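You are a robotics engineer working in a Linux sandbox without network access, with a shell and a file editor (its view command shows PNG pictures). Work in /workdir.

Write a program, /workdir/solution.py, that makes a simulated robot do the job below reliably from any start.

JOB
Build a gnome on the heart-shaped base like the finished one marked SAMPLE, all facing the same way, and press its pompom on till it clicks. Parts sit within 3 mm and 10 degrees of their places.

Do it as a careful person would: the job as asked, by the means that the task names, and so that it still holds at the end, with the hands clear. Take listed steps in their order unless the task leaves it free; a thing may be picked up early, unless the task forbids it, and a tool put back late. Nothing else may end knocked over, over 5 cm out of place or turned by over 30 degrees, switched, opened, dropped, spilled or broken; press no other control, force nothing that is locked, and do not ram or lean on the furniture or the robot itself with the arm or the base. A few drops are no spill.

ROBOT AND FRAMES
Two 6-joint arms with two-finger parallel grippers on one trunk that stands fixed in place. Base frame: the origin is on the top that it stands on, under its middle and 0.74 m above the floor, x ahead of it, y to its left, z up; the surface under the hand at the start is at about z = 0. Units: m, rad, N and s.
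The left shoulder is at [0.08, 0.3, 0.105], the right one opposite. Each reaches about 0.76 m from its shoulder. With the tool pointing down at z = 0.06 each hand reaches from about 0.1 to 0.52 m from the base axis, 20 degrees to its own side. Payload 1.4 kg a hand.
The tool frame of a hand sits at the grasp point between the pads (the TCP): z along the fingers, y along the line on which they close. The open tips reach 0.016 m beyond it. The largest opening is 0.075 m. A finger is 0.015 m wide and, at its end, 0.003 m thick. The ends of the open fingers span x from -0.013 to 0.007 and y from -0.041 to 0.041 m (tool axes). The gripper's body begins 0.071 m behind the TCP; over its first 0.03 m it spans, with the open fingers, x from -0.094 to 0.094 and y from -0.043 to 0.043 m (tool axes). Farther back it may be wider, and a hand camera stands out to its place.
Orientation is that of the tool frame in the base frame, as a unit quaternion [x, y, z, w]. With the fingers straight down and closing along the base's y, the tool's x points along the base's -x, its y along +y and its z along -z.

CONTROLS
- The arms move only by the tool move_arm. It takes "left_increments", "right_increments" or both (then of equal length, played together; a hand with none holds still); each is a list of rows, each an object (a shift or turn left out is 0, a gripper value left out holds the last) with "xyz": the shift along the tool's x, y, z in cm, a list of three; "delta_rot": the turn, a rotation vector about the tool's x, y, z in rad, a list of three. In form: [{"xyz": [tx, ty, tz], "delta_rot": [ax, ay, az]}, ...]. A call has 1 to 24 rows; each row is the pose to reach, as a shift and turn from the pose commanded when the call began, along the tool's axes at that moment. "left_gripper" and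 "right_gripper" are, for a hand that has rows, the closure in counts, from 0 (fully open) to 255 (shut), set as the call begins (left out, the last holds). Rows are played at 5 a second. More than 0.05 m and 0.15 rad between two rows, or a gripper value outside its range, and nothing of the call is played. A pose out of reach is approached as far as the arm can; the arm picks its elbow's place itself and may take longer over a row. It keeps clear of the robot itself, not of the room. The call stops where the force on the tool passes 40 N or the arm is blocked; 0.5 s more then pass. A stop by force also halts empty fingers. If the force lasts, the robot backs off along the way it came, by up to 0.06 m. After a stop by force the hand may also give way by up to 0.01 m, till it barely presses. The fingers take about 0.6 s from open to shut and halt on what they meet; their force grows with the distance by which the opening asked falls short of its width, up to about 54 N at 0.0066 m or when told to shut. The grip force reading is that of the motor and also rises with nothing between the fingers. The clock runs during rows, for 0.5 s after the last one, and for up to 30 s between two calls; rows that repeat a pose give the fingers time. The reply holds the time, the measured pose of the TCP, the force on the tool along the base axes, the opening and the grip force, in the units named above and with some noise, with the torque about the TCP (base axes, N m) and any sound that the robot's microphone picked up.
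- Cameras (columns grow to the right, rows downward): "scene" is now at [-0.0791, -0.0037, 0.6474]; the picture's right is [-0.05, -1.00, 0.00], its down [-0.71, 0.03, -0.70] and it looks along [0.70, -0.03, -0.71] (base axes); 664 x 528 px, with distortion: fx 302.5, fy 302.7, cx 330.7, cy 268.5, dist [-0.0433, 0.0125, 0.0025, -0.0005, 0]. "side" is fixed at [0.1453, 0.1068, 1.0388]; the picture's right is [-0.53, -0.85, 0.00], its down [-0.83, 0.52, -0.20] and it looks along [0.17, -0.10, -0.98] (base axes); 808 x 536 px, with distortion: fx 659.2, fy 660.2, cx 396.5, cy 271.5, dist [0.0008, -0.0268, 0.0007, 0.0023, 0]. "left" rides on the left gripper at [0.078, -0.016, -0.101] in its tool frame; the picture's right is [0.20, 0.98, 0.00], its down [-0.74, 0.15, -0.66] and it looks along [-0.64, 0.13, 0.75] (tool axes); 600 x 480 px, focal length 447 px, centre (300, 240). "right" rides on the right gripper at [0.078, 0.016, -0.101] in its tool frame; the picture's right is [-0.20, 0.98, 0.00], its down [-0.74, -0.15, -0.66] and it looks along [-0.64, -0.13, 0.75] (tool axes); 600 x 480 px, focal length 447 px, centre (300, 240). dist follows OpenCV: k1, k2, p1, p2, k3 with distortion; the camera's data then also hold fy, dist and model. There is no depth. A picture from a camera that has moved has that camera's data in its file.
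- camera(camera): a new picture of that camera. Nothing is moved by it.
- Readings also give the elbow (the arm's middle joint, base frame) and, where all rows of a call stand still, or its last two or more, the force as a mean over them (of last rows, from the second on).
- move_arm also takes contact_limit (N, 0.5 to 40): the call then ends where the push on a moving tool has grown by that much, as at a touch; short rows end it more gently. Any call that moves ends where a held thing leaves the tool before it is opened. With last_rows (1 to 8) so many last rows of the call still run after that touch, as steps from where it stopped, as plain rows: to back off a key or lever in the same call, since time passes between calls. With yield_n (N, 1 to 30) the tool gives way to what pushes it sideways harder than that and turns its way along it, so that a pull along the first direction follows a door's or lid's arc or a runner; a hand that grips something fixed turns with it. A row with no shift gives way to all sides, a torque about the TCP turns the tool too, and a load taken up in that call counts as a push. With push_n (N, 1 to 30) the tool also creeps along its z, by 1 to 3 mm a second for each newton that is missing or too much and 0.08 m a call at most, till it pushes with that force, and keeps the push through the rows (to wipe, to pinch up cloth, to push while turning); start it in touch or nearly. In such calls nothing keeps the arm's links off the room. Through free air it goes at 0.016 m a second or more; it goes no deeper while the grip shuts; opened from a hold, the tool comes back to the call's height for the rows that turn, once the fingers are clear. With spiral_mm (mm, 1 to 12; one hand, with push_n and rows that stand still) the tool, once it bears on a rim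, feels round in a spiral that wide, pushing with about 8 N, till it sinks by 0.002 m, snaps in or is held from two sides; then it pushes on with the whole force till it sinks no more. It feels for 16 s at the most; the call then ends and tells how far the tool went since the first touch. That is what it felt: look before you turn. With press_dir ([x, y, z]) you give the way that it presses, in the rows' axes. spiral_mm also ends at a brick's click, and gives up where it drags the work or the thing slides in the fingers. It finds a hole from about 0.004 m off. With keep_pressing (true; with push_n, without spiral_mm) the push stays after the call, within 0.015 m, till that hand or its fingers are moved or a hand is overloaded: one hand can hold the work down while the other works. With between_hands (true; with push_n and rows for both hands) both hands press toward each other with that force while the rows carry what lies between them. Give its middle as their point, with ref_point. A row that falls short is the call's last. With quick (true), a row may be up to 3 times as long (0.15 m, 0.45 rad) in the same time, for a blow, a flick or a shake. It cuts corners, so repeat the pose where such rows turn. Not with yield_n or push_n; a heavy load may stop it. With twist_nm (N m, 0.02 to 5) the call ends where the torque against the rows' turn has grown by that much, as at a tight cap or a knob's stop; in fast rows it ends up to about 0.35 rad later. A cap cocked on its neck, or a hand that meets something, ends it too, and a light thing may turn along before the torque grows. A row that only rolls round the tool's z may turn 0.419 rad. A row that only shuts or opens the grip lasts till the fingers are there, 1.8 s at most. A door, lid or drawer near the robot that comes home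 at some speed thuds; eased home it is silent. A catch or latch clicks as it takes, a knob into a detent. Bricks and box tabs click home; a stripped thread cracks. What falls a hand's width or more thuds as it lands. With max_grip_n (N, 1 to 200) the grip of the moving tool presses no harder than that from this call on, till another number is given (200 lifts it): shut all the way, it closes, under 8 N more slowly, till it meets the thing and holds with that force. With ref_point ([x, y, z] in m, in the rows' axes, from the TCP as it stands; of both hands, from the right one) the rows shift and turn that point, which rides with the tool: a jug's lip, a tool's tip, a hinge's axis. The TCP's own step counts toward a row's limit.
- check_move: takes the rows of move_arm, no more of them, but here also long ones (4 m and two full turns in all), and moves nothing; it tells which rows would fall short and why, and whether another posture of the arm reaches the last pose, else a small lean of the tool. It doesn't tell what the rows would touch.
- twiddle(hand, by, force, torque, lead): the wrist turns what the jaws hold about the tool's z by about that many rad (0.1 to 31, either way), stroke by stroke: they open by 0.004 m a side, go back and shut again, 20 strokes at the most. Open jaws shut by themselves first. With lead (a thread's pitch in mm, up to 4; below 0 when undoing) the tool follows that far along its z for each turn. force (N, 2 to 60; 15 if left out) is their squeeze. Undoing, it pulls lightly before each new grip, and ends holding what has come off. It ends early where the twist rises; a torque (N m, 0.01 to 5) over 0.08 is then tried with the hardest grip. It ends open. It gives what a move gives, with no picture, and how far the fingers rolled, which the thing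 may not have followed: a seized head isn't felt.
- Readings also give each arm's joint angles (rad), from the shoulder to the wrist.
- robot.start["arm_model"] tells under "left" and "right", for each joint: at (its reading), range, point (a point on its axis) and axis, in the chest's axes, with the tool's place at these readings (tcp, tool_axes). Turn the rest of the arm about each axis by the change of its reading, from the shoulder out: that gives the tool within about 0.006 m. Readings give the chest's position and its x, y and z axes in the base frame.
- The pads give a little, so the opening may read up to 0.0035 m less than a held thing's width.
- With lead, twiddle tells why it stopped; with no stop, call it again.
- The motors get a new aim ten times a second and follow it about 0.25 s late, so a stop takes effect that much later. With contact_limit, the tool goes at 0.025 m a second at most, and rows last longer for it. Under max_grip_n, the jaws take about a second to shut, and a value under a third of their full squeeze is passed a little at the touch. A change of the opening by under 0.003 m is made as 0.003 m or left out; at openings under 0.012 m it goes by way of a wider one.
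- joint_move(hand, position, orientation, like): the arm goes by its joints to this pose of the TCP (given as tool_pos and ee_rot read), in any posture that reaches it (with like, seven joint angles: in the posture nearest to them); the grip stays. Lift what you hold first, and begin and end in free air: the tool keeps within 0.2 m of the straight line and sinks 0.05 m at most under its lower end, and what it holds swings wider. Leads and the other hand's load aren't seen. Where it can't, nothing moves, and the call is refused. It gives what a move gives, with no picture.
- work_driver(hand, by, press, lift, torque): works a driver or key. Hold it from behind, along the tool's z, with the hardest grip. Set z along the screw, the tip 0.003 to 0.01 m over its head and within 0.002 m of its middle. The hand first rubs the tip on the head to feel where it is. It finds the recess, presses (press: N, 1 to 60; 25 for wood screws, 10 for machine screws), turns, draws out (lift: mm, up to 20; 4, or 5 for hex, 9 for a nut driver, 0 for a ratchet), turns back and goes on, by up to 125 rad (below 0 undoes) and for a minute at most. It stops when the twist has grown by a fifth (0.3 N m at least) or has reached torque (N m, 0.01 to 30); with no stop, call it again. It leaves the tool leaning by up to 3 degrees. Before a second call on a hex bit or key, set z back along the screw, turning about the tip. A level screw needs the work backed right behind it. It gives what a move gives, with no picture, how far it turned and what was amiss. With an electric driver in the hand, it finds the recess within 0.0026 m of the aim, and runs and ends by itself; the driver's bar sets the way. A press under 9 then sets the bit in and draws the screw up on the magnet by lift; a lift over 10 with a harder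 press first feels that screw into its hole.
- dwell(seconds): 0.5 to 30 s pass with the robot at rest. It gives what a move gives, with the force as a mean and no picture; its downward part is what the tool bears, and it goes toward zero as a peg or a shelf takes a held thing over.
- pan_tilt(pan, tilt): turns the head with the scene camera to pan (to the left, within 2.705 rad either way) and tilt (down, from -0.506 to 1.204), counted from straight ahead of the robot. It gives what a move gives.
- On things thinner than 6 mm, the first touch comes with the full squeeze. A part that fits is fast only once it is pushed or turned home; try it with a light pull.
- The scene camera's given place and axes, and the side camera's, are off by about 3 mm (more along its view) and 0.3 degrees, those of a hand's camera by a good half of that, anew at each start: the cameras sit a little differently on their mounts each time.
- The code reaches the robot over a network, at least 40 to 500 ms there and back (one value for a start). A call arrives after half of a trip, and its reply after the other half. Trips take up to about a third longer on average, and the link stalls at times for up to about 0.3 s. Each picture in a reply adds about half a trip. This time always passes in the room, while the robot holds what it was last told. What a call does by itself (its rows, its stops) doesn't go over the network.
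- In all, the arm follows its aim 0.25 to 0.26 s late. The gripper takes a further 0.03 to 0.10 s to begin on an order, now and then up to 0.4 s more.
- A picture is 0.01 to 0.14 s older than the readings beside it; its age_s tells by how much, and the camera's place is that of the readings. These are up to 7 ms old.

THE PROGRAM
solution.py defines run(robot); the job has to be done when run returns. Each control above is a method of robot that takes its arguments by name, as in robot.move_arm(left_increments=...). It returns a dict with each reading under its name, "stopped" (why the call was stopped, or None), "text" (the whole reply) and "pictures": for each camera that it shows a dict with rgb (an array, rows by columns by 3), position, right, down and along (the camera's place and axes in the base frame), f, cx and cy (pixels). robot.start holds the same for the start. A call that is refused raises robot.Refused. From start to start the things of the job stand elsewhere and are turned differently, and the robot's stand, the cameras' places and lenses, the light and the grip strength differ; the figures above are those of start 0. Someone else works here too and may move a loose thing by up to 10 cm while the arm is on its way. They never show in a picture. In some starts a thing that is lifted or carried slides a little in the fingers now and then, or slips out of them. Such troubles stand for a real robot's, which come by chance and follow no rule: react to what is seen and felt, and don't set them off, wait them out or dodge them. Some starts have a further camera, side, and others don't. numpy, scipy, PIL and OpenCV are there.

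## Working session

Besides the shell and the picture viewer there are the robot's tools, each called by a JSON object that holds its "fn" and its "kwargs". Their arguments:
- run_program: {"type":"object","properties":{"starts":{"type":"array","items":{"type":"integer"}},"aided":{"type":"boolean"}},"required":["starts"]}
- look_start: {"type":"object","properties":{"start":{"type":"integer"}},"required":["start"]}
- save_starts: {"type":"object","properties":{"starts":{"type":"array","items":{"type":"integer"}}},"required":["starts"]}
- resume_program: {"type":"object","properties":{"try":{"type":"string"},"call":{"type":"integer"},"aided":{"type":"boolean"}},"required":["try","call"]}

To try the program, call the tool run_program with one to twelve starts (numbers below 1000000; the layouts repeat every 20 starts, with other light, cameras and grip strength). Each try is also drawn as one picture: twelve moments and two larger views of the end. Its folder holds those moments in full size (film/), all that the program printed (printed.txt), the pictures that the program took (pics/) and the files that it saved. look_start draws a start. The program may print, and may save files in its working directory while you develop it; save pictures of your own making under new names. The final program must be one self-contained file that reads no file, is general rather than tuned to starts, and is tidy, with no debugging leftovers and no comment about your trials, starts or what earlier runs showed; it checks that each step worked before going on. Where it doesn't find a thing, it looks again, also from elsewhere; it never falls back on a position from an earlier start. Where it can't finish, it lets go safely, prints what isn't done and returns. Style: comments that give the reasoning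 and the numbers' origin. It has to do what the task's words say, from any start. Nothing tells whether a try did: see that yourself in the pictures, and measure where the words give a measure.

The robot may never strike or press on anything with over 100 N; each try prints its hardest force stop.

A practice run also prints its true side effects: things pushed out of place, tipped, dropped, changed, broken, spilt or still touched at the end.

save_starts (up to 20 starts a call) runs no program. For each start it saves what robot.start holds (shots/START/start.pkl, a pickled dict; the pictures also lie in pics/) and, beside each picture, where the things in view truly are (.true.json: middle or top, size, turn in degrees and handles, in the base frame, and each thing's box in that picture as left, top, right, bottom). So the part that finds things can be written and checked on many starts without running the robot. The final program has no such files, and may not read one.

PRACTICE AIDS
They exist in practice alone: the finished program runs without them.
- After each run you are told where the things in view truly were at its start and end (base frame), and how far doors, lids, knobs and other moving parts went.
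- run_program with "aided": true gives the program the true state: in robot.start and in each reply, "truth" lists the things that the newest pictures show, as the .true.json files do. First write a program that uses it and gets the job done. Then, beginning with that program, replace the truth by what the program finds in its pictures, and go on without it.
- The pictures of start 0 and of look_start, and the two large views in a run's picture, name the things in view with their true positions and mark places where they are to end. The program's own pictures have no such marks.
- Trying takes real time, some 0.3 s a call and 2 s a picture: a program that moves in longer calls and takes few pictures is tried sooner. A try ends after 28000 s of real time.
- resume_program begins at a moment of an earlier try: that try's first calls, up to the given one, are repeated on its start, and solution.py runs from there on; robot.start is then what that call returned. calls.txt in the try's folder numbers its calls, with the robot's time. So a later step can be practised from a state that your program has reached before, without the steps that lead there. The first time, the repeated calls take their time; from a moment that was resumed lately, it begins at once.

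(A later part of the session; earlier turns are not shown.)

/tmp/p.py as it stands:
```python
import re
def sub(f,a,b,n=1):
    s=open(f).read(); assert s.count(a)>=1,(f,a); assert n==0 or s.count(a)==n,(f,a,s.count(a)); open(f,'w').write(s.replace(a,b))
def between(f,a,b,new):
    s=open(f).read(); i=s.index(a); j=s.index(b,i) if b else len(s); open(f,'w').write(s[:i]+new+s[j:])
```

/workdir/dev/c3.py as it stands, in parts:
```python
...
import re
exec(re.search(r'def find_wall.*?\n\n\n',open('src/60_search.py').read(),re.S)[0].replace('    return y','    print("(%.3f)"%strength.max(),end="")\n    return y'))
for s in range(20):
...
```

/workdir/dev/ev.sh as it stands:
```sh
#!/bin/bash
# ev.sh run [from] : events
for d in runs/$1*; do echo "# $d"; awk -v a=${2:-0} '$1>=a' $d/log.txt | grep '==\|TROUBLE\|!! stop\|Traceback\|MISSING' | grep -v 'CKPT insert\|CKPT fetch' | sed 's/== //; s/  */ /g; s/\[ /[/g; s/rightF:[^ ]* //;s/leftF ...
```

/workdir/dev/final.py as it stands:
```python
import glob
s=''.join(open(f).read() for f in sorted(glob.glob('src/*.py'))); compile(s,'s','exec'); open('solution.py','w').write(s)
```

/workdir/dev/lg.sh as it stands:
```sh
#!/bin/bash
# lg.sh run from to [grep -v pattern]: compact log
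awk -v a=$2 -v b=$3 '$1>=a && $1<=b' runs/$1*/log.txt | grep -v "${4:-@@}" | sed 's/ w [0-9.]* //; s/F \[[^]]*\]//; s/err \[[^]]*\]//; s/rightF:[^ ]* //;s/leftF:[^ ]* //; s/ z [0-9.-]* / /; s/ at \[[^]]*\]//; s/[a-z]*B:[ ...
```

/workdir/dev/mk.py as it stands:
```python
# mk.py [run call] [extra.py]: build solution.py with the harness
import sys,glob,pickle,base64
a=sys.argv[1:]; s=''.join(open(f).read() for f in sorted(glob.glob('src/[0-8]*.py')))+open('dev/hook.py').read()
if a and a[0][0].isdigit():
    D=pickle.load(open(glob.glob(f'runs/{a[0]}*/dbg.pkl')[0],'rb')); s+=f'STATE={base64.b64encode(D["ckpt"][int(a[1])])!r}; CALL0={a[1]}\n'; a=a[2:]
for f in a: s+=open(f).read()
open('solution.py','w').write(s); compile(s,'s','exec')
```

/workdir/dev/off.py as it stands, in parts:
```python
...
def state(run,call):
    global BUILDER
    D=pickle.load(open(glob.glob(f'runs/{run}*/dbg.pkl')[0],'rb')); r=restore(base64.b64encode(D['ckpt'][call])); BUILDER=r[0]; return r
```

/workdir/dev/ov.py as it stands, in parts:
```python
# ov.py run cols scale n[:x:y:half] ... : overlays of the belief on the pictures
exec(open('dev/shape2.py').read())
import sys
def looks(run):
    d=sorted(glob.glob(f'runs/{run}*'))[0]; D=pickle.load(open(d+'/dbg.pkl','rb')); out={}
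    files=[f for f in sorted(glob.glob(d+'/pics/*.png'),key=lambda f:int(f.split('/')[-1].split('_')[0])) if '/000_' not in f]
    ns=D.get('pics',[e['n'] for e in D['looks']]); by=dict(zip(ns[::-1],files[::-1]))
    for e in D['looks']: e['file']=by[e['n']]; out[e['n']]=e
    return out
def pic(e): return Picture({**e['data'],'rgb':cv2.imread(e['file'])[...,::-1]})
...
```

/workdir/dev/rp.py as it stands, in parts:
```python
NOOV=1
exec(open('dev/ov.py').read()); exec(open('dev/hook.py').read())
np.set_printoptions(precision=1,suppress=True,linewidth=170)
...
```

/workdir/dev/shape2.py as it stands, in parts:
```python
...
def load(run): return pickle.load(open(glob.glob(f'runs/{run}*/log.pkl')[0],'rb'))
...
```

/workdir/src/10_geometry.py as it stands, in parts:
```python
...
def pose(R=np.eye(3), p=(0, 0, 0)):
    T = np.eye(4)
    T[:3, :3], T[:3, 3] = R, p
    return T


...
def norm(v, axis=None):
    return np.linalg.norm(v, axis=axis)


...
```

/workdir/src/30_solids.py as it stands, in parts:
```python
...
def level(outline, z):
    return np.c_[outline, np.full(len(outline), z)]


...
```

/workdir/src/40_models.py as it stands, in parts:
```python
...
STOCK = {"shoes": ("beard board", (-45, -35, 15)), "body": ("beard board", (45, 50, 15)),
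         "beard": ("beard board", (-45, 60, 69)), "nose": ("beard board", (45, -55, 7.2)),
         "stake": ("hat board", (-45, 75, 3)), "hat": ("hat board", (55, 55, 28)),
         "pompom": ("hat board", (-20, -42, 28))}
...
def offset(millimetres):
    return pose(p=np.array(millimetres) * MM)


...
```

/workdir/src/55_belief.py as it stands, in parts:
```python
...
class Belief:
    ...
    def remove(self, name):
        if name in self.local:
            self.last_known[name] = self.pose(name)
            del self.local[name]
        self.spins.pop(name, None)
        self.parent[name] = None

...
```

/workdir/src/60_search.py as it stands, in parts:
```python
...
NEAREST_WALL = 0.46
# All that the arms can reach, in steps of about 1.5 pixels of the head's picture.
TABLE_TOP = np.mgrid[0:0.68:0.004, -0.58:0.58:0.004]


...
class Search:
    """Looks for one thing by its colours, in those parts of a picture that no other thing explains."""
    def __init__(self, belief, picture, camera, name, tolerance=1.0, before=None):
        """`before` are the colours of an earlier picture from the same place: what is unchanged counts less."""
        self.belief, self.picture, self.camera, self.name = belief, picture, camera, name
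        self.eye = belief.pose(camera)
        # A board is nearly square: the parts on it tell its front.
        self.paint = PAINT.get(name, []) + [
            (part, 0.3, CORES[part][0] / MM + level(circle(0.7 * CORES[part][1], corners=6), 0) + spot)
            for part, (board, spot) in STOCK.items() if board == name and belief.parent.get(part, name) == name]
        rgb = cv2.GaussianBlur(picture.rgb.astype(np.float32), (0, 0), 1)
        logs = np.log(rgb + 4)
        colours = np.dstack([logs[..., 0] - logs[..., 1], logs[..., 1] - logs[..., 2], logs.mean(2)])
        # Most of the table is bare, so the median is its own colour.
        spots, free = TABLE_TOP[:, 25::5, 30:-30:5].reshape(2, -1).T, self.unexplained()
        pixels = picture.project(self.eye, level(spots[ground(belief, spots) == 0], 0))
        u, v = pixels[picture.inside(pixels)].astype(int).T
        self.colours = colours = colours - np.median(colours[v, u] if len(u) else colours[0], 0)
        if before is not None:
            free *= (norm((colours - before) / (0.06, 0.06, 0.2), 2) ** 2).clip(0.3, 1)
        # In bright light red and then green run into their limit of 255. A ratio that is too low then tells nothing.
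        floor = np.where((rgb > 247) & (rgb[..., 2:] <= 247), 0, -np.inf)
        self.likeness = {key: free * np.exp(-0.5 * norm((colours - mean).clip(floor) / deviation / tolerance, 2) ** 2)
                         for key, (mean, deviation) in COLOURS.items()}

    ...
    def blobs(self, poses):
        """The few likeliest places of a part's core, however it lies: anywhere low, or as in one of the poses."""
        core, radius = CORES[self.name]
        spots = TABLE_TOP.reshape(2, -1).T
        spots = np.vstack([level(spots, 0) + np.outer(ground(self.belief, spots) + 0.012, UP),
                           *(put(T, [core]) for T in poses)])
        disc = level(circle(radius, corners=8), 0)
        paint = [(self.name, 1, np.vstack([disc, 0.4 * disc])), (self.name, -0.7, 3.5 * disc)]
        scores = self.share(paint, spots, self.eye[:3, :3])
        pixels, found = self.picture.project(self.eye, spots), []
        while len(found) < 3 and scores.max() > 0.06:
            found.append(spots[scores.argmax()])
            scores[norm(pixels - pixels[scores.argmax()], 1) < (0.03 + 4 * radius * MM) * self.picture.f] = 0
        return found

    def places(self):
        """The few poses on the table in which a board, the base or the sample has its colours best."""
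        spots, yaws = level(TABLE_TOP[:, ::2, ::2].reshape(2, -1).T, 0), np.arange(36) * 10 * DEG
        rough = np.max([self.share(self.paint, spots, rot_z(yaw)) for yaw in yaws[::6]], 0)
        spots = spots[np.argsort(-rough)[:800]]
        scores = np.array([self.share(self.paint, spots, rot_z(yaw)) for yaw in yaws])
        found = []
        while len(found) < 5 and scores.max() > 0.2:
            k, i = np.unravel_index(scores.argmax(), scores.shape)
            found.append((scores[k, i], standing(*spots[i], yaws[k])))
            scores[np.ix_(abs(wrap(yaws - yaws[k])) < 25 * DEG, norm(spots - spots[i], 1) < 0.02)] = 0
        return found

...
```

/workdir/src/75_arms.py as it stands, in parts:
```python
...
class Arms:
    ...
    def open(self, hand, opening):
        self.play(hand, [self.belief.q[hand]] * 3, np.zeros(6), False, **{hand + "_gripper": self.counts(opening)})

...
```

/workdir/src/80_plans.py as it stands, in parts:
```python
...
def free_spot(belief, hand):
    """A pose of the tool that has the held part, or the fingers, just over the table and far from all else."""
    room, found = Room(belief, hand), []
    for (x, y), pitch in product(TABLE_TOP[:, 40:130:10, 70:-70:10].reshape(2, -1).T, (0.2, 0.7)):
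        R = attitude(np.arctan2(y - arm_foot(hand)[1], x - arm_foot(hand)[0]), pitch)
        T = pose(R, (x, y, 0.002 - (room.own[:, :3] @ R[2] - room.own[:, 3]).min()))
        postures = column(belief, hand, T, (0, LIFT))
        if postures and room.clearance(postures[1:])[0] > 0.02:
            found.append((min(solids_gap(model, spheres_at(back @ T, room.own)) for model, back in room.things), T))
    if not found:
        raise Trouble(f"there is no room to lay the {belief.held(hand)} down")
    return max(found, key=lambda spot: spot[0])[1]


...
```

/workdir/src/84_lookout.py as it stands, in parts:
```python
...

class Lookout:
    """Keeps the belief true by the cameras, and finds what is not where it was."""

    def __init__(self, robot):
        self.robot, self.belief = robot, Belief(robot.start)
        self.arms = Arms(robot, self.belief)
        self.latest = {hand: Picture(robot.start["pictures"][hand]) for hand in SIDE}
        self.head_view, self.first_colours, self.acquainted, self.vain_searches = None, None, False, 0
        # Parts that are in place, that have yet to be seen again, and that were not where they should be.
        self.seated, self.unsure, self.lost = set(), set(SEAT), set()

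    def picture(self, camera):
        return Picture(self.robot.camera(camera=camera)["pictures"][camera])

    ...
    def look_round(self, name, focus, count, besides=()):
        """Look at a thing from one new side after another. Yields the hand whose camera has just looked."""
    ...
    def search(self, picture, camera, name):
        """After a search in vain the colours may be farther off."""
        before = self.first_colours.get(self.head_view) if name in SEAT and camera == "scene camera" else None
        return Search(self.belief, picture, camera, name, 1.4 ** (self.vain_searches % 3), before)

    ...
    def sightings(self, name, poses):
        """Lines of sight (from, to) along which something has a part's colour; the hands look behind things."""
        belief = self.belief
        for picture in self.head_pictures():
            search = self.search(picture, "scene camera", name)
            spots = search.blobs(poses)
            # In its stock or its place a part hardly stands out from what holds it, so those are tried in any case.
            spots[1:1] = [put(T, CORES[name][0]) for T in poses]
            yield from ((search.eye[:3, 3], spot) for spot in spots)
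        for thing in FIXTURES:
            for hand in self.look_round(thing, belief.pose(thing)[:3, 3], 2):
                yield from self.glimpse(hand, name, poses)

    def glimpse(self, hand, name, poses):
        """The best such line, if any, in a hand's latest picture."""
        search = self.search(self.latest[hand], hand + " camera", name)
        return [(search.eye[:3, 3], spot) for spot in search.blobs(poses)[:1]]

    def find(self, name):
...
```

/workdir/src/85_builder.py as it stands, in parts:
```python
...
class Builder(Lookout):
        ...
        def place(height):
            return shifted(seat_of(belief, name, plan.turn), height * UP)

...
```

{"fn": "run_program", "kwargs": {"starts": [73,74,75,76,77,78], "aided": true}}

```text
start 73: the program ran to its end; ended at 1300 s after 635 calls; force stops 0; side effects: none; picture: runs/054_start73/film.png
truly, at the start (base frame, m): gnome base middle [0.316, 0.003, 0.064], turned 49.0 degrees; gnome shoe block middle [0.297, 0.355, 0.023], turned -90.0 degrees; gnome body middle [0.395, 0.265, 0.043], turned -90.0 degrees; gnome beard middle [0.395, 0.355, 0.052], turned -90.0 degrees; gnome nose middle [0.196, 0.176, 0.013], turned 39.0 degrees; gnome hat middle [0.382, -0.32, 0.075], turned -81.0 degrees; heart stake middle [0.387, -0.219, 0.054], turned -81.0 degrees; pink pompom middle [0.272, -0.261, 0.04], turned -81.0 degrees; beard board middle [0.345, 0.31, 0.041], turned -90.0 degrees; hat board middle [0.32, -0.274, 0.014], turned -81.0 degrees; sample gnome middle [0.564, -0.187, 0.121], turned -84.0 degrees
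truly, at the end (base frame, m): gnome base middle [0.321, 0.008, 0.064], turned -84.0 degrees; gnome shoe block middle [0.325, 0.023, 0.028], turned -84.0 degrees; gnome body middle [0.337, 0.024, 0.064], turned -86.0 degrees; gnome beard middle [0.327, 0.023, 0.074], turned -84.0 degrees; gnome nose middle [0.304, 0.021, 0.105], turned -7.0 degrees; gnome hat middle [0.337, 0.024, 0.15], turned -174.0 degrees; heart stake middle [0.355, -0.041, 0.058], turned -84.0 degrees; pink pompom middle [0.337, 0.024, 0.2], turned -53.0 degrees; beard board middle [0.345, 0.31, 0.041], turned -90.0 degrees; hat board middle [0.32, -0.274, 0.014], turned -81.0 degrees
 82  179 TROUBLE test drop
196  425 TROUBLE test drop
303  660 TROUBLE test drop
516 1049 TROUBLE test drop
635 1300 == END None

start 74: the program ran to its end; ended at 1160 s after 553 calls; force stops 0; side effects: none; picture: runs/054_start74/film.png
truly, at the start (base frame, m): gnome base middle [0.336, 0.029, 0.064], turned 177.0 degrees; gnome shoe block middle [0.301, 0.367, 0.023], turned -101.0 degrees; gnome body middle [0.38, 0.261, 0.043], turned -101.0 degrees; gnome beard middle [0.397, 0.349, 0.052], turned -101.0 degrees; gnome nose middle [0.204, 0.07, 0.013], turned 17.0 degrees; gnome hat middle [0.374, -0.291, 0.075], turned -71.0 degrees; heart stake middle [0.359, -0.19, 0.054], turned -71.0 degrees; pink pompom middle [0.255, -0.253, 0.04], turned -71.0 degrees; beard board middle [0.34, 0.314, 0.041], turned -101.0 degrees; hat board middle [0.304, -0.257, 0.014], turned -71.0 degrees; sample gnome middle [0.586, -0.139, 0.121], turned -117.0 degrees
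truly, at the end (base frame, m): gnome base middle [0.333, 0.034, 0.064], turned -118.0 degrees; gnome shoe block middle [0.344, 0.044, 0.028], turned -119.0 degrees; gnome body middle [0.355, 0.038, 0.064], turned -120.0 degrees; gnome beard middle [0.346, 0.042, 0.074], turned -118.0 degrees; gnome nose middle [0.326, 0.053, 0.105], turned 32.0 degrees; gnome hat middle [0.355, 0.038, 0.15], turned -118.0 degrees; heart stake middle [0.334, -0.026, 0.058], turned -118.0 degrees; pink pompom middle [0.355, 0.038, 0.2], turned -44.0 degrees; beard board middle [0.339, 0.314, 0.041], turned -101.0 degrees; hat board middle [0.304, -0.257, 0.014], turned -71.0 degrees
 73  191 TROUBLE test drop
145  344 TROUBLE test drop
217  490 TROUBLE test drop
414  878 TROUBLE test drop
553 1160 == END None

start 75: the program ran to its end; ended at 1224 s after 540 calls; force stops 0; side effects: none; picture: runs/054_start75/film.png
truly, at the start (base frame, m): gnome base middle [0.26, -0.064, 0.064], turned -46.0 degrees; gnome shoe block middle [0.25, 0.267, 0.023], turned -98.0 degrees; gnome body middle [0.335, 0.165, 0.043], turned -98.0 degrees; gnome beard middle [0.347, 0.254, 0.052], turned -98.0 degrees; gnome nose middle [0.231, 0.179, 0.02], turned -98.0 degrees; gnome hat middle [0.32, -0.427, 0.075], turned -102.0 degrees; heart stake middle [0.36, -0.333, 0.054], turned -102.0 degrees; pink pompom middle [0.238, -0.333, 0.04], turned -102.0 degrees; beard board middle [0.291, 0.217, 0.041], turned -98.0 degrees; hat board middle [0.278, -0.362, 0.014], turned -102.0 degrees; sample gnome middle [0.562, -0.296, 0.121], turned -95.0 degrees
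truly, at the end (base frame, m): gnome base middle [0.262, -0.061, 0.064], turned -95.0 degrees; gnome shoe block middle [0.269, -0.047, 0.028], turned -95.0 degrees; gnome body middle [0.282, -0.048, 0.064], turned -95.0 degrees; gnome beard middle [0.272, -0.048, 0.074], turned -95.0 degrees; gnome nose middle [0.249, -0.046, 0.105], turned -140.0 degrees; gnome hat middle [0.124, -0.206, 0.014], turned 176.0 degrees; heart stake middle [0.288, -0.116, 0.058], turned -94.0 degrees; pink pompom middle [0.238, -0.333, 0.04], turned -102.0 degrees; hat board middle [0.278, -0.362, 0.014], turned -102.0 degrees; beard board middle [0.291, 0.217, 0.041], turned -98.0 degrees; sample gnome middle [0.562, -0.296, 0.121], turned -95.0 degrees
w 5 (right hand): the held thing left the tool; the commanded pose is now the measured one 
179  408 TROUBLE the right arm was stopped: stopped in row 5 (right hand): the held thing left the tool; the commanded pose is now the measured one
292  648 TROUBLE test drop
440  937 TROUBLE test drop
463 1012 TROUBLE the right arm can't reach its aim
473 1040 TROUBLE the right arm can't reach its aim
486 1071 TROUBLE the left arm can't reach its aim
500 1106 TROUBLE the left arm can't reach its aim
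506 1120 TROUBLE no grip reaches the hat and its place
520 1172 TROUBLE the right arm can't reach its aim
535 1210 TROUBLE the left arm can't reach its aim
535 1210 == END the left arm can't reach its aim

start 76: the program ran to its end; ended at 1999 s after 465 calls; force stops 0; side effects: none; picture: runs/054_start76/film.png
truly, at the start (base frame, m): gnome base middle [0.353, -0.159, 0.064], turned 67.0 degrees; gnome shoe block middle [0.296, 0.261, 0.023], turned -102.0 degrees; gnome body middle [0.373, 0.152, 0.043], turned -102.0 degrees; gnome beard middle [0.392, 0.24, 0.052], turned -102.0 degrees; gnome nose middle [0.31, -0.012, 0.013], turned 117.0 degrees; gnome hat middle [0.397, -0.489, 0.075], turned -95.0 degrees; heart stake middle [0.424, -0.391, 0.054], turned -95.0 degrees; pink pompom middle [0.303, -0.406, 0.04], turned -95.0 degrees; beard board middle [0.333, 0.207, 0.041], turned -102.0 degrees; hat board middle [0.347, -0.429, 0.014], turned -95.0 degrees; sample gnome middle [0.621, -0.215, 0.121], turned -84.0 degrees
truly, at the end (base frame, m): gnome base middle [0.356, -0.156, 0.064], turned -82.0 degrees; gnome shoe block middle [0.359, -0.141, 0.028], turned -82.0 degrees; gnome body middle [0.372, -0.14, 0.064], turned -81.0 degrees; gnome beard middle [0.697, 0.095, 0.03], turned -15.0 degrees; gnome nose middle [0.31, -0.012, 0.013], turned 117.0 degrees; gnome hat middle [0.397, -0.489, 0.075], turned -95.0 degrees; heart stake middle [0.424, -0.391, 0.054], turned -95.0 degrees; pink pompom middle [0.303, -0.406, 0.04], turned -95.0 degrees; hat board middle [0.347, -0.429, 0.014], turned -95.0 degrees; beard board middle [0.332, 0.208, 0.041], turned -102.0 degrees
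 88  182 TROUBLE test drop
182  387 TROUBLE test drop
259  543 TROUBLE test drop
276  586 TROUBLE no grip reaches the beard and its place
305  830 TROUBLE no grip reaches the beard and its place
337 1071 TROUBLE no grip reaches the beard and its place
369 1286 TROUBLE no grip reaches the beard and its place
398 1514 TROUBLE the right camera doesn't show the beard where it should be
430 1724 TROUBLE no grip reaches the beard and its place
461 1967 TROUBLE no grip reaches the beard and its place
461 1967 == END no grip reaches the beard and its place

start 77: the program ran to its end; ended at 4196 s after 1545 calls; force stops 0; side effects: none; picture: runs/054_start77/film.png
truly, at the start (base frame, m): gnome base middle [0.268, -0.095, 0.064], turned -76.0 degrees; gnome shoe block middle [0.247, 0.255, 0.023], turned -90.0 degrees; gnome body middle [0.345, 0.165, 0.043], turned -90.0 degrees; gnome beard middle [0.345, 0.255, 0.052], turned -90.0 degrees; gnome nose middle [0.105, -0.017, 0.013], turned 100.0 degrees; gnome hat middle [0.318, -0.461, 0.075], turned -106.0 degrees; heart stake middle [0.364, -0.371, 0.054], turned -106.0 degrees; pink pompom middle [0.243, -0.362, 0.04], turned -106.0 degrees; beard board middle [0.295, 0.21, 0.041], turned -90.0 degrees; sample gnome middle [0.529, -0.333, 0.121], turned -76.0 degrees; hat board middle [0.28, -0.393, 0.014], turned -106.0 degrees
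truly, at the end (base frame, m): gnome base middle [0.266, -0.095, 0.064], turned -76.0 degrees; gnome shoe block middle [0.268, -0.08, 0.028], turned -76.0 degrees; gnome body middle [0.28, -0.077, 0.064], turned 102.0 degrees; gnome beard middle [0.27, -0.079, 0.074], turned -76.0 degrees; gnome nose middle [0.247, -0.085, 0.105], turned -6.0 degrees; gnome hat middle [0.274, -0.351, 0.042], turned -105.0 degrees; heart stake middle [0.308, -0.138, 0.058], turned -76.0 degrees; pink pompom middle [0.137, -0.639, 0.011], turned 47.0 degrees; hat board middle [0.28, -0.393, 0.014], turned -106.0 degrees; beard board middle [0.294, 0.21, 0.041], turned -90.0 degrees; sample gnome middle [0.529, -0.333, 0.121], turned -76.0 degrees
 64  144 TROUBLE test drop
154  398 TROUBLE test drop
255  604 TROUBLE test drop
445  964 TROUBLE test drop
561 1296 TROUBLE the pompom can't be found
764 1907 TROUBLE the pompom can't be found
964 2488 TROUBLE the pompom can't be found
1059 2750 TROUBLE the pompom can't be found
1266 3358 TROUBLE the pompom can't be found
1454 3930 TROUBLE the pompom can't be found
1539 4178 TROUBLE the pompom can't be found
1539 4178 == END the pompom can't be found

start 78: the program ran to its end; ended at 1200 s after 593 calls; force stops 0; side effects: none; picture: runs/054_start78/film.png
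truly, at the start (base frame, m): gnome base middle [0.363, -0.055, 0.064], turned -176.0 degrees; gnome shoe block middle [0.297, 0.312, 0.023], turned -92.0 degrees; gnome body middle [0.391, 0.218, 0.043], turned -92.0 degrees; gnome beard middle [0.394, 0.308, 0.052], turned -92.0 degrees; gnome nose middle [0.379, 0.059, 0.013], turned 10.0 degrees; gnome hat middle [0.361, -0.368, 0.075], turned -93.0 degrees; heart stake middle [0.386, -0.27, 0.054], turned -93.0 degrees; pink pompom middle [0.265, -0.288, 0.04], turned -93.0 degrees; beard board middle [0.343, 0.265, 0.041], turned -92.0 degrees; hat board middle [0.309, -0.31, 0.014], turned -93.0 degrees; sample gnome middle [0.594, -0.277, 0.121], turned -63.0 degrees
truly, at the end (base frame, m): gnome base middle [0.39, -0.054, 0.064], turned -63.0 degrees; gnome shoe block middle [0.388, -0.039, 0.028], turned -64.0 degrees; gnome body middle [0.399, -0.033, 0.064], turned -64.0 degrees; gnome beard middle [0.39, -0.039, 0.074], turned -63.0 degrees; gnome nose middle [0.37, -0.049, 0.105], turned 62.0 degrees; gnome hat middle [0.399, -0.034, 0.15], turned -63.0 degrees; heart stake middle [0.439, -0.087, 0.058], turned -63.0 degrees; pink pompom middle [0.399, -0.034, 0.2], turned -35.0 degrees; hat board middle [0.309, -0.31, 0.014], turned -93.0 degrees; beard board middle [0.342, 0.265, 0.041], turned -92.0 degrees; sample gnome middle [0.594, -0.277, 0.121], turned -63.0 degrees
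 39  100 TROUBLE test drop
110  256 TROUBLE test drop
218  491 TROUBLE test drop
470  980 TROUBLE test drop
479 1002 TROUBLE neither hand's camera shows the hat
593 1200 == END None
```

```bash
cd /workdir; W=230 dev/ev.sh 054_start75 440 | grep -v 'lies\|spin\|CKPT\|TROUBLE' | head -30; dev/lg.sh 054_start75 456 464
```

```text
# runs/054_start75
451 963 identify hat [124 -204 12] [0.124, -0.206, 0.014]
456 982 identified True at [126 -205 14] tilt 102 yaw -60 true [124 -206 14] tilt 102
456 982 take hat right cost 1.3 w 44 az -90 pitch 108 (world pitch 15) turn None
463 1012 !! stop ["right hand out of reach, approached as far as the arm can: row 1 (row 1: the arm would meet the robot's body; short by 0.004 m and 0.017 rad)"]
470 1030 take hat right cost 1.6 w 44 az -90 pitch 108 (world pitch 15) turn None
473 1040 !! stop ["right hand out of reach, approached as far as the arm can: row 2 (row 2: the arm would meet the robot's body; short by 0.008 m and 0.017 rad)"]
478 1049 take hat left cost 1.9 w 44 az -120 pitch 90 (world pitch 42) turn None
486 1071 !! stop ["left hand out of reach, approached as far as the arm can: row 2 (row 2: the arm would meet the robot's body; short by 0.007 m and 0.017 rad)"]
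492 1085 take hat left cost 1.7 w 44 az -120 pitch 108 (world pitch 40) turn None
500 1106 !! stop ["left hand out of reach, approached as far as the arm can: row 2 (row 2: the arm would meet the robot's body; short by 0.01 m and 0.0 rad)"]
508 1120 identify hat [124 -204 12] [0.124, -0.206, 0.014]
513 1140 identified True at [125 -205 14] tilt 102 yaw -60 true [124 -206 14] tilt 102
513 1140 take hat right cost 1.3 w 44 az -90 pitch 108 (world pitch 15) turn None
520 1172 !! stop ["right hand out of reach, approached as far as the arm can: row 1 (row 1: the arm would meet the robot's body; short by 0.004 m and 0.017 rad)"]
527 1189 take hat left cost 2.0 w 44 az -120 pitch 90 (world pitch 44) turn None
535 1210 !! stop ["left hand out of reach, approached as far as the arm can: row 2 (row 2: the arm would meet the robot's body; short by 0.006 m and 0.0 rad)"]
535 1210 END the left arm can't reach its aim
456 982 look l 
456 982 == lies q 0.68 6s
456 982 == spin margin 12.0 best 27.0 turn 45
456 982 == identified True tilt 102 yaw -60 true [124 -206 14] tilt 102
456 982 == CKPT fetch hat
456 982 == take hat right cost 1.3az -90 pitch 108 (world pitch 15) turn None
458 998 move l 32 
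461 1011 move r 49 
462 1011 look r hat:.74/98/0 
463 1012 !! stop ["right hand out of reach, approached as far as the arm can: row 1 (row 1: the arm would meet the robot's body; short by 0.004 m and 
463 1012 TROUBLE the right arm can't reach its aim
464 1014 move r ...... 
```

```bash
cd /workdir && python3 - <<'EOF'
exec(open('dev/shape2.py').read())
NOOV=1; exec(open('dev/ov.py').read())
ims=[]
for run,ns in (('054_start77',(450,565)),('054_start76',(268,)),('054_start75',(450,))):
    L=looks(run)
    for n in ns:
        n=min([k for k in L if L[k]['cam']=='scene'],key=lambda k:abs(k-n)); e=L[n]; im=cv2.imread(e['file'])
        im=cv2.resize(im,(560,445),interpolation=cv2.INTER_AREA); cv2.putText(im,run[4:]+' '+str(n)+e['cam'][0],(3,14),0,.5,(0,0,255),1); ims.append(im)
cv2.imwrite('v/a.png',np.vstack([np.hstack(ims[:2]),np.hstack(ims[2:])]))
EOF
```

```text
(no output)
```

View /workdir/v/a.png

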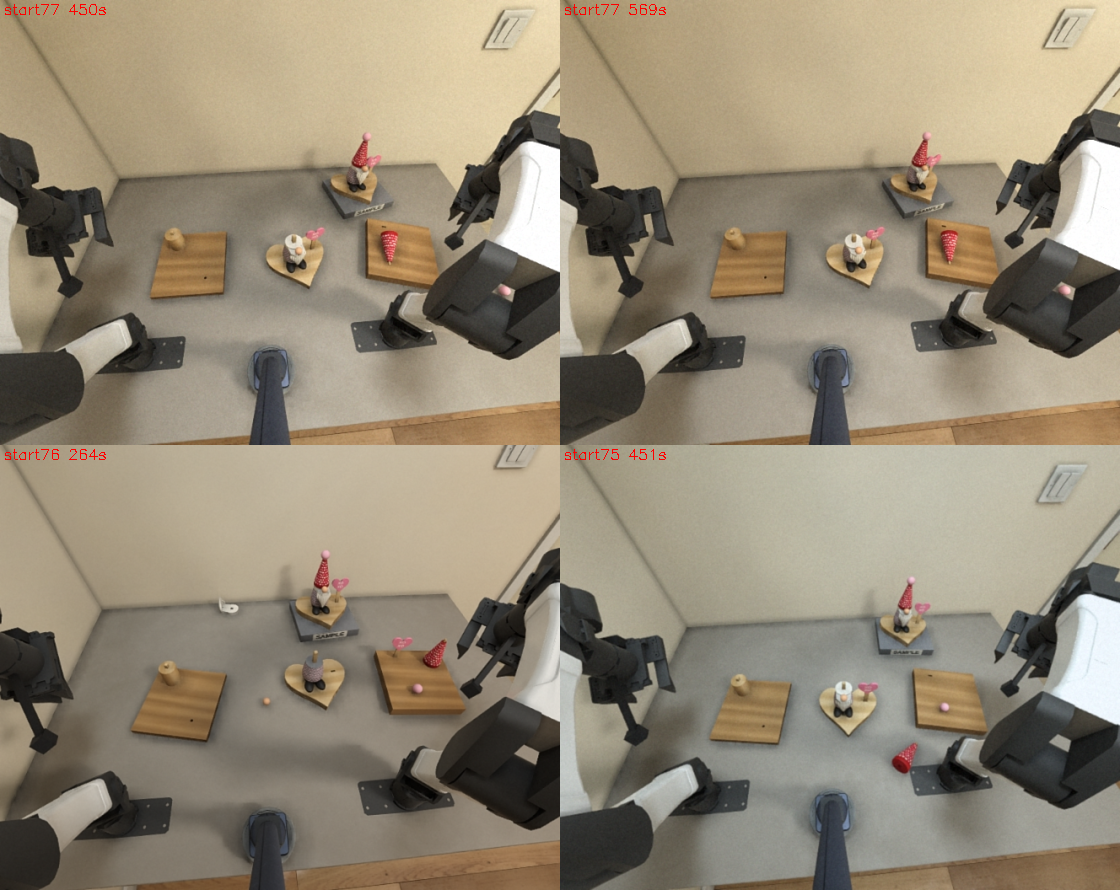

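```bash
cd /workdir && grep -n TABLE_TOP src/*.py && cat > /tmp/e.py <<'EOF'
exec(open('dev/p.py').read())
f='src/60_search.py'
sub(f,'''# All that the arms can reach, in steps of about 1.5 pixels of the head's picture.
TABLE_TOP = np.mgrid[0:0.68:0.004, -0.58:0.58:0.004]
''','''

def grid(near, far, right, left, step):
    """Spots of the table, as rows of x and y."""
    return np.mgrid[near:far:step, right:left:step].reshape(2, -1).T
''')
sub(f,"TABLE_TOP[:, 25::5, 30:-30:5].reshape(2, -1).T","grid(0.1, 0.68, -0.46, 0.46, 0.02)")
sub(f,'''        spots = TABLE_TOP.reshape(2, -1).T
''','''        # A step of 4 mm is 1.5 pixels to the head. With no wall on the right, a part can roll farther there.
        spots = grid(0, 0.68, -0.72, 0.58, 0.004)
''')
sub(f,"level(TABLE_TOP[:, ::2, ::2].reshape(2, -1).T, 0)","level(grid(0, 0.68, -0.58, 0.58, 0.008), 0)")
sub('src/80_plans.py',"TABLE_TOP[:, 40:130:10, 70:-70:10].reshape(2, -1).T","grid(0.16, 0.5, -0.3, 0.3, 0.04)")
f='src/84_lookout.py'
sub(f,'''                yield from self.glimpse(hand, name, poses)

''','''                yield from self.glimpse(hand, name, poses)
        for patch in BLIND_PATCHES:
            belief.place("stray", None, pose(p=patch), np.zeros(6))
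            for hand in self.look_round("stray", patch, 1):
                yield from self.glimpse(hand, name, poses)

''')
sub(f,'''

class Lookout:''','''# Where the parked arms hide the table from the head.
BLIND_PATCHES = np.array([(0.2, -0.56, 0), (0.08, -0.56, 0), (0.35, -0.58, 0), (0.2, 0.44, 0)])


class Lookout:''')
EOF
python3 /tmp/e.py && cat > dev/t65.py <<'EOF'
# rank of the true nose among the head's blobs, at each first 'find nose'
exec(open('dev/off.py').read())
NOOV=1; exec(open('dev/ov.py').read())
import sys,re
from multiprocessing import Pool
def one(d):
    run=d[5:]; m=re.search(r'^ *(\d+).*CKPT find nose\n(?:.*\n)*? *(\d+).*identify nose \[(.*?)\] \[(.*)\]',open(d+'/log.txt').read(),re.M)
    if not m: return ''
    b=state(run,int(m[1]))[0]; B=b.belief; e=looks(run)[int(m[2])]; B.q=dict(e['q']); B.remove('nose'); true=np.array(eval(m[4]))
    S=Search(B,pic(e),'scene camera','nose').blobs([B.pose('beard board')@offset(STOCK['nose'][1])])
    return run[9:]+':'+''.join('+' if norm((s-true)[:2])<.03 else 'R' if s[1]<-.58 else '-' for s in S)
print(*Pool(2).map(one,[d for a in sys.argv[1:] for d in sorted(glob.glob(f'runs/{a}*'))]))
EOF
python3 dev/t65.py 039 045 046 049 050 054; python3 -c "
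import pickle; print(list(pickle.load(open('runs/054_start77/dbg.pkl','rb'))['ckpt'])[-14:])"; dev/ev.sh 054_start77 440 | grep CKPT | head -3
```

```text
src/60_search.py:39:TABLE_TOP = np.mgrid[0:0.68:0.004, -0.58:0.58:0.004]
src/60_search.py:83:        spots, free = TABLE_TOP[:, 25::5, 30:-30:5].reshape(2, -1).T, self.unexplained()
src/60_search.py:126:        spots = TABLE_TOP.reshape(2, -1).T
src/60_search.py:140:        spots, yaws = level(TABLE_TOP[:, ::2, ::2].reshape(2, -1).T, 0), np.arange(36) * 10 * DEG
src/80_plans.py:246:    for (x, y), pitch in product(TABLE_TOP[:, 40:130:10, 70:-70:10].reshape(2, -1).T, (0.2, 0.7)):
32:+-- 33:+-- 34:+--  36:+--  38:+-- 39:+-- 37:+-- 40:+--  42:+-- 43:+-- 44:+-- 45:+--  47:+R- 48:+-- 37:+-- 49:+RR   52:+-- 53:+-- 54:+RR  56:+-- 57:+-- 58:+-- 59:+-- 37:+--    56:+-- 60:+--  62:+-R 63:+-- 64:+-- 65:+R-  67:+-- 68:+-- 69:+--   72:+-- 73:+-- 74:+--  76:+-- 77:+-- 78:+--
[349, 365, 375, 396, 408, 428, 457, 465, 569, 771, 971, 1067, 1272, 1460]
457 994 CKPT find hat
465 1014 CKPT find pompom
569 1315 CKPT find pompom
```

```bash
cd /workdir && python3 dev/mk.py 054_start77 465
```

```text
(no output)
```

{"fn": "resume_program", "kwargs": {"try": "054_start77", "call": 465, "aided": true}}

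```text
start 77: the program ran to its end; ended at 1789 s after 328 calls; force stops 0; side effects: none; picture: runs/055_start77/film.png
truly, at the start (base frame, m): gnome base middle [0.268, -0.095, 0.064], turned -76.0 degrees; gnome shoe block middle [0.247, 0.255, 0.023], turned -90.0 degrees; gnome body middle [0.345, 0.165, 0.043], turned -90.0 degrees; gnome beard middle [0.345, 0.255, 0.052], turned -90.0 degrees; gnome nose middle [0.105, -0.017, 0.013], turned 100.0 degrees; gnome hat middle [0.318, -0.461, 0.075], turned -106.0 degrees; heart stake middle [0.364, -0.371, 0.054], turned -106.0 degrees; pink pompom middle [0.243, -0.362, 0.04], turned -106.0 degrees; beard board middle [0.295, 0.21, 0.041], turned -90.0 degrees; sample gnome middle [0.529, -0.333, 0.121], turned -76.0 degrees; hat board middle [0.28, -0.393, 0.014], turned -106.0 degrees
truly, at the end (base frame, m): gnome base middle [0.266, -0.094, 0.064], turned -76.0 degrees; gnome shoe block middle [0.268, -0.08, 0.028], turned -76.0 degrees; gnome body middle [0.28, -0.076, 0.064], turned 102.0 degrees; gnome beard middle [0.27, -0.079, 0.074], turned -76.0 degrees; gnome nose middle [0.248, -0.084, 0.105], turned -5.0 degrees; gnome hat middle [0.28, -0.076, 0.15], turned -76.0 degrees; heart stake middle [0.308, -0.137, 0.058], turned -76.0 degrees; pink pompom middle [0.28, -0.076, 0.2], turned -12.0 degrees; hat board middle [0.28, -0.393, 0.014], turned -106.0 degrees; beard board middle [0.294, 0.21, 0.041], turned -90.0 degrees; sample gnome middle [0.529, -0.333, 0.121], turned -76.0 degrees
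793 1789 == END None
```

```bash
cd /workdir && cp -r src bak/src055 && python3 dev/final.py && wc solution.py && awk 'length>120' solution.py | wc -l && grep -n -i "truth\|pickle\|open(\|print(\|start [0-9]\|trial\|debug\|todo\|run [0-9]" solution.py; md5sum solution.py; sed -n '/^ROUND/,/^def ground/p' solution.py
```

```text
  2681  17532 136983 solution.py
0
980:        eye, trials = self.pose(camera), []
987:            trial, picture.tied = deepcopy(self), set()
988:            merits = {name: trial.see(picture, camera, name, leeways[name]) for name in sorted(order, key=first.__ne__)}
990:            trials.append((score - 0.03 * len(trials), trial, {name for name in order if merits[name]}))
993:        _, trial, seen = max(trials, key=lambda trial: trial[0], default=(0, self, set()))
994:        self.__dict__ = trial.__dict__
1634:    def open(self, hand, opening):
2409:        self.arms.open(hand, opening_for(self.belief.width(hand)))
2448:        arms.open(giver, opening_for(belief.width(giver), SNUG))
2605:                arms.open(hand, opening_for(belief.width(hand), SNUG))
2677:        print("The gnome is built and its pompom has clicked.")
2681:        print(f"Stopped because {trouble}. Not done: {', '.join(missing) or 'the last check'}.")
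b432aaf6effc5ab908d923864ceabd60  solution.py
ROUND = ("body", "nose", "hat", "pompom")
# A wall stands on the left, beyond the arm. Until it is seen, it is taken to be this near.
NEAREST_WALL = 0.46


def grid(near, far, right, left, step):
    """Spots of the table, as rows of x and y."""
    return np.mgrid[near:far:step, right:left:step].reshape(2, -1).T


def ground(belief, spots):
```

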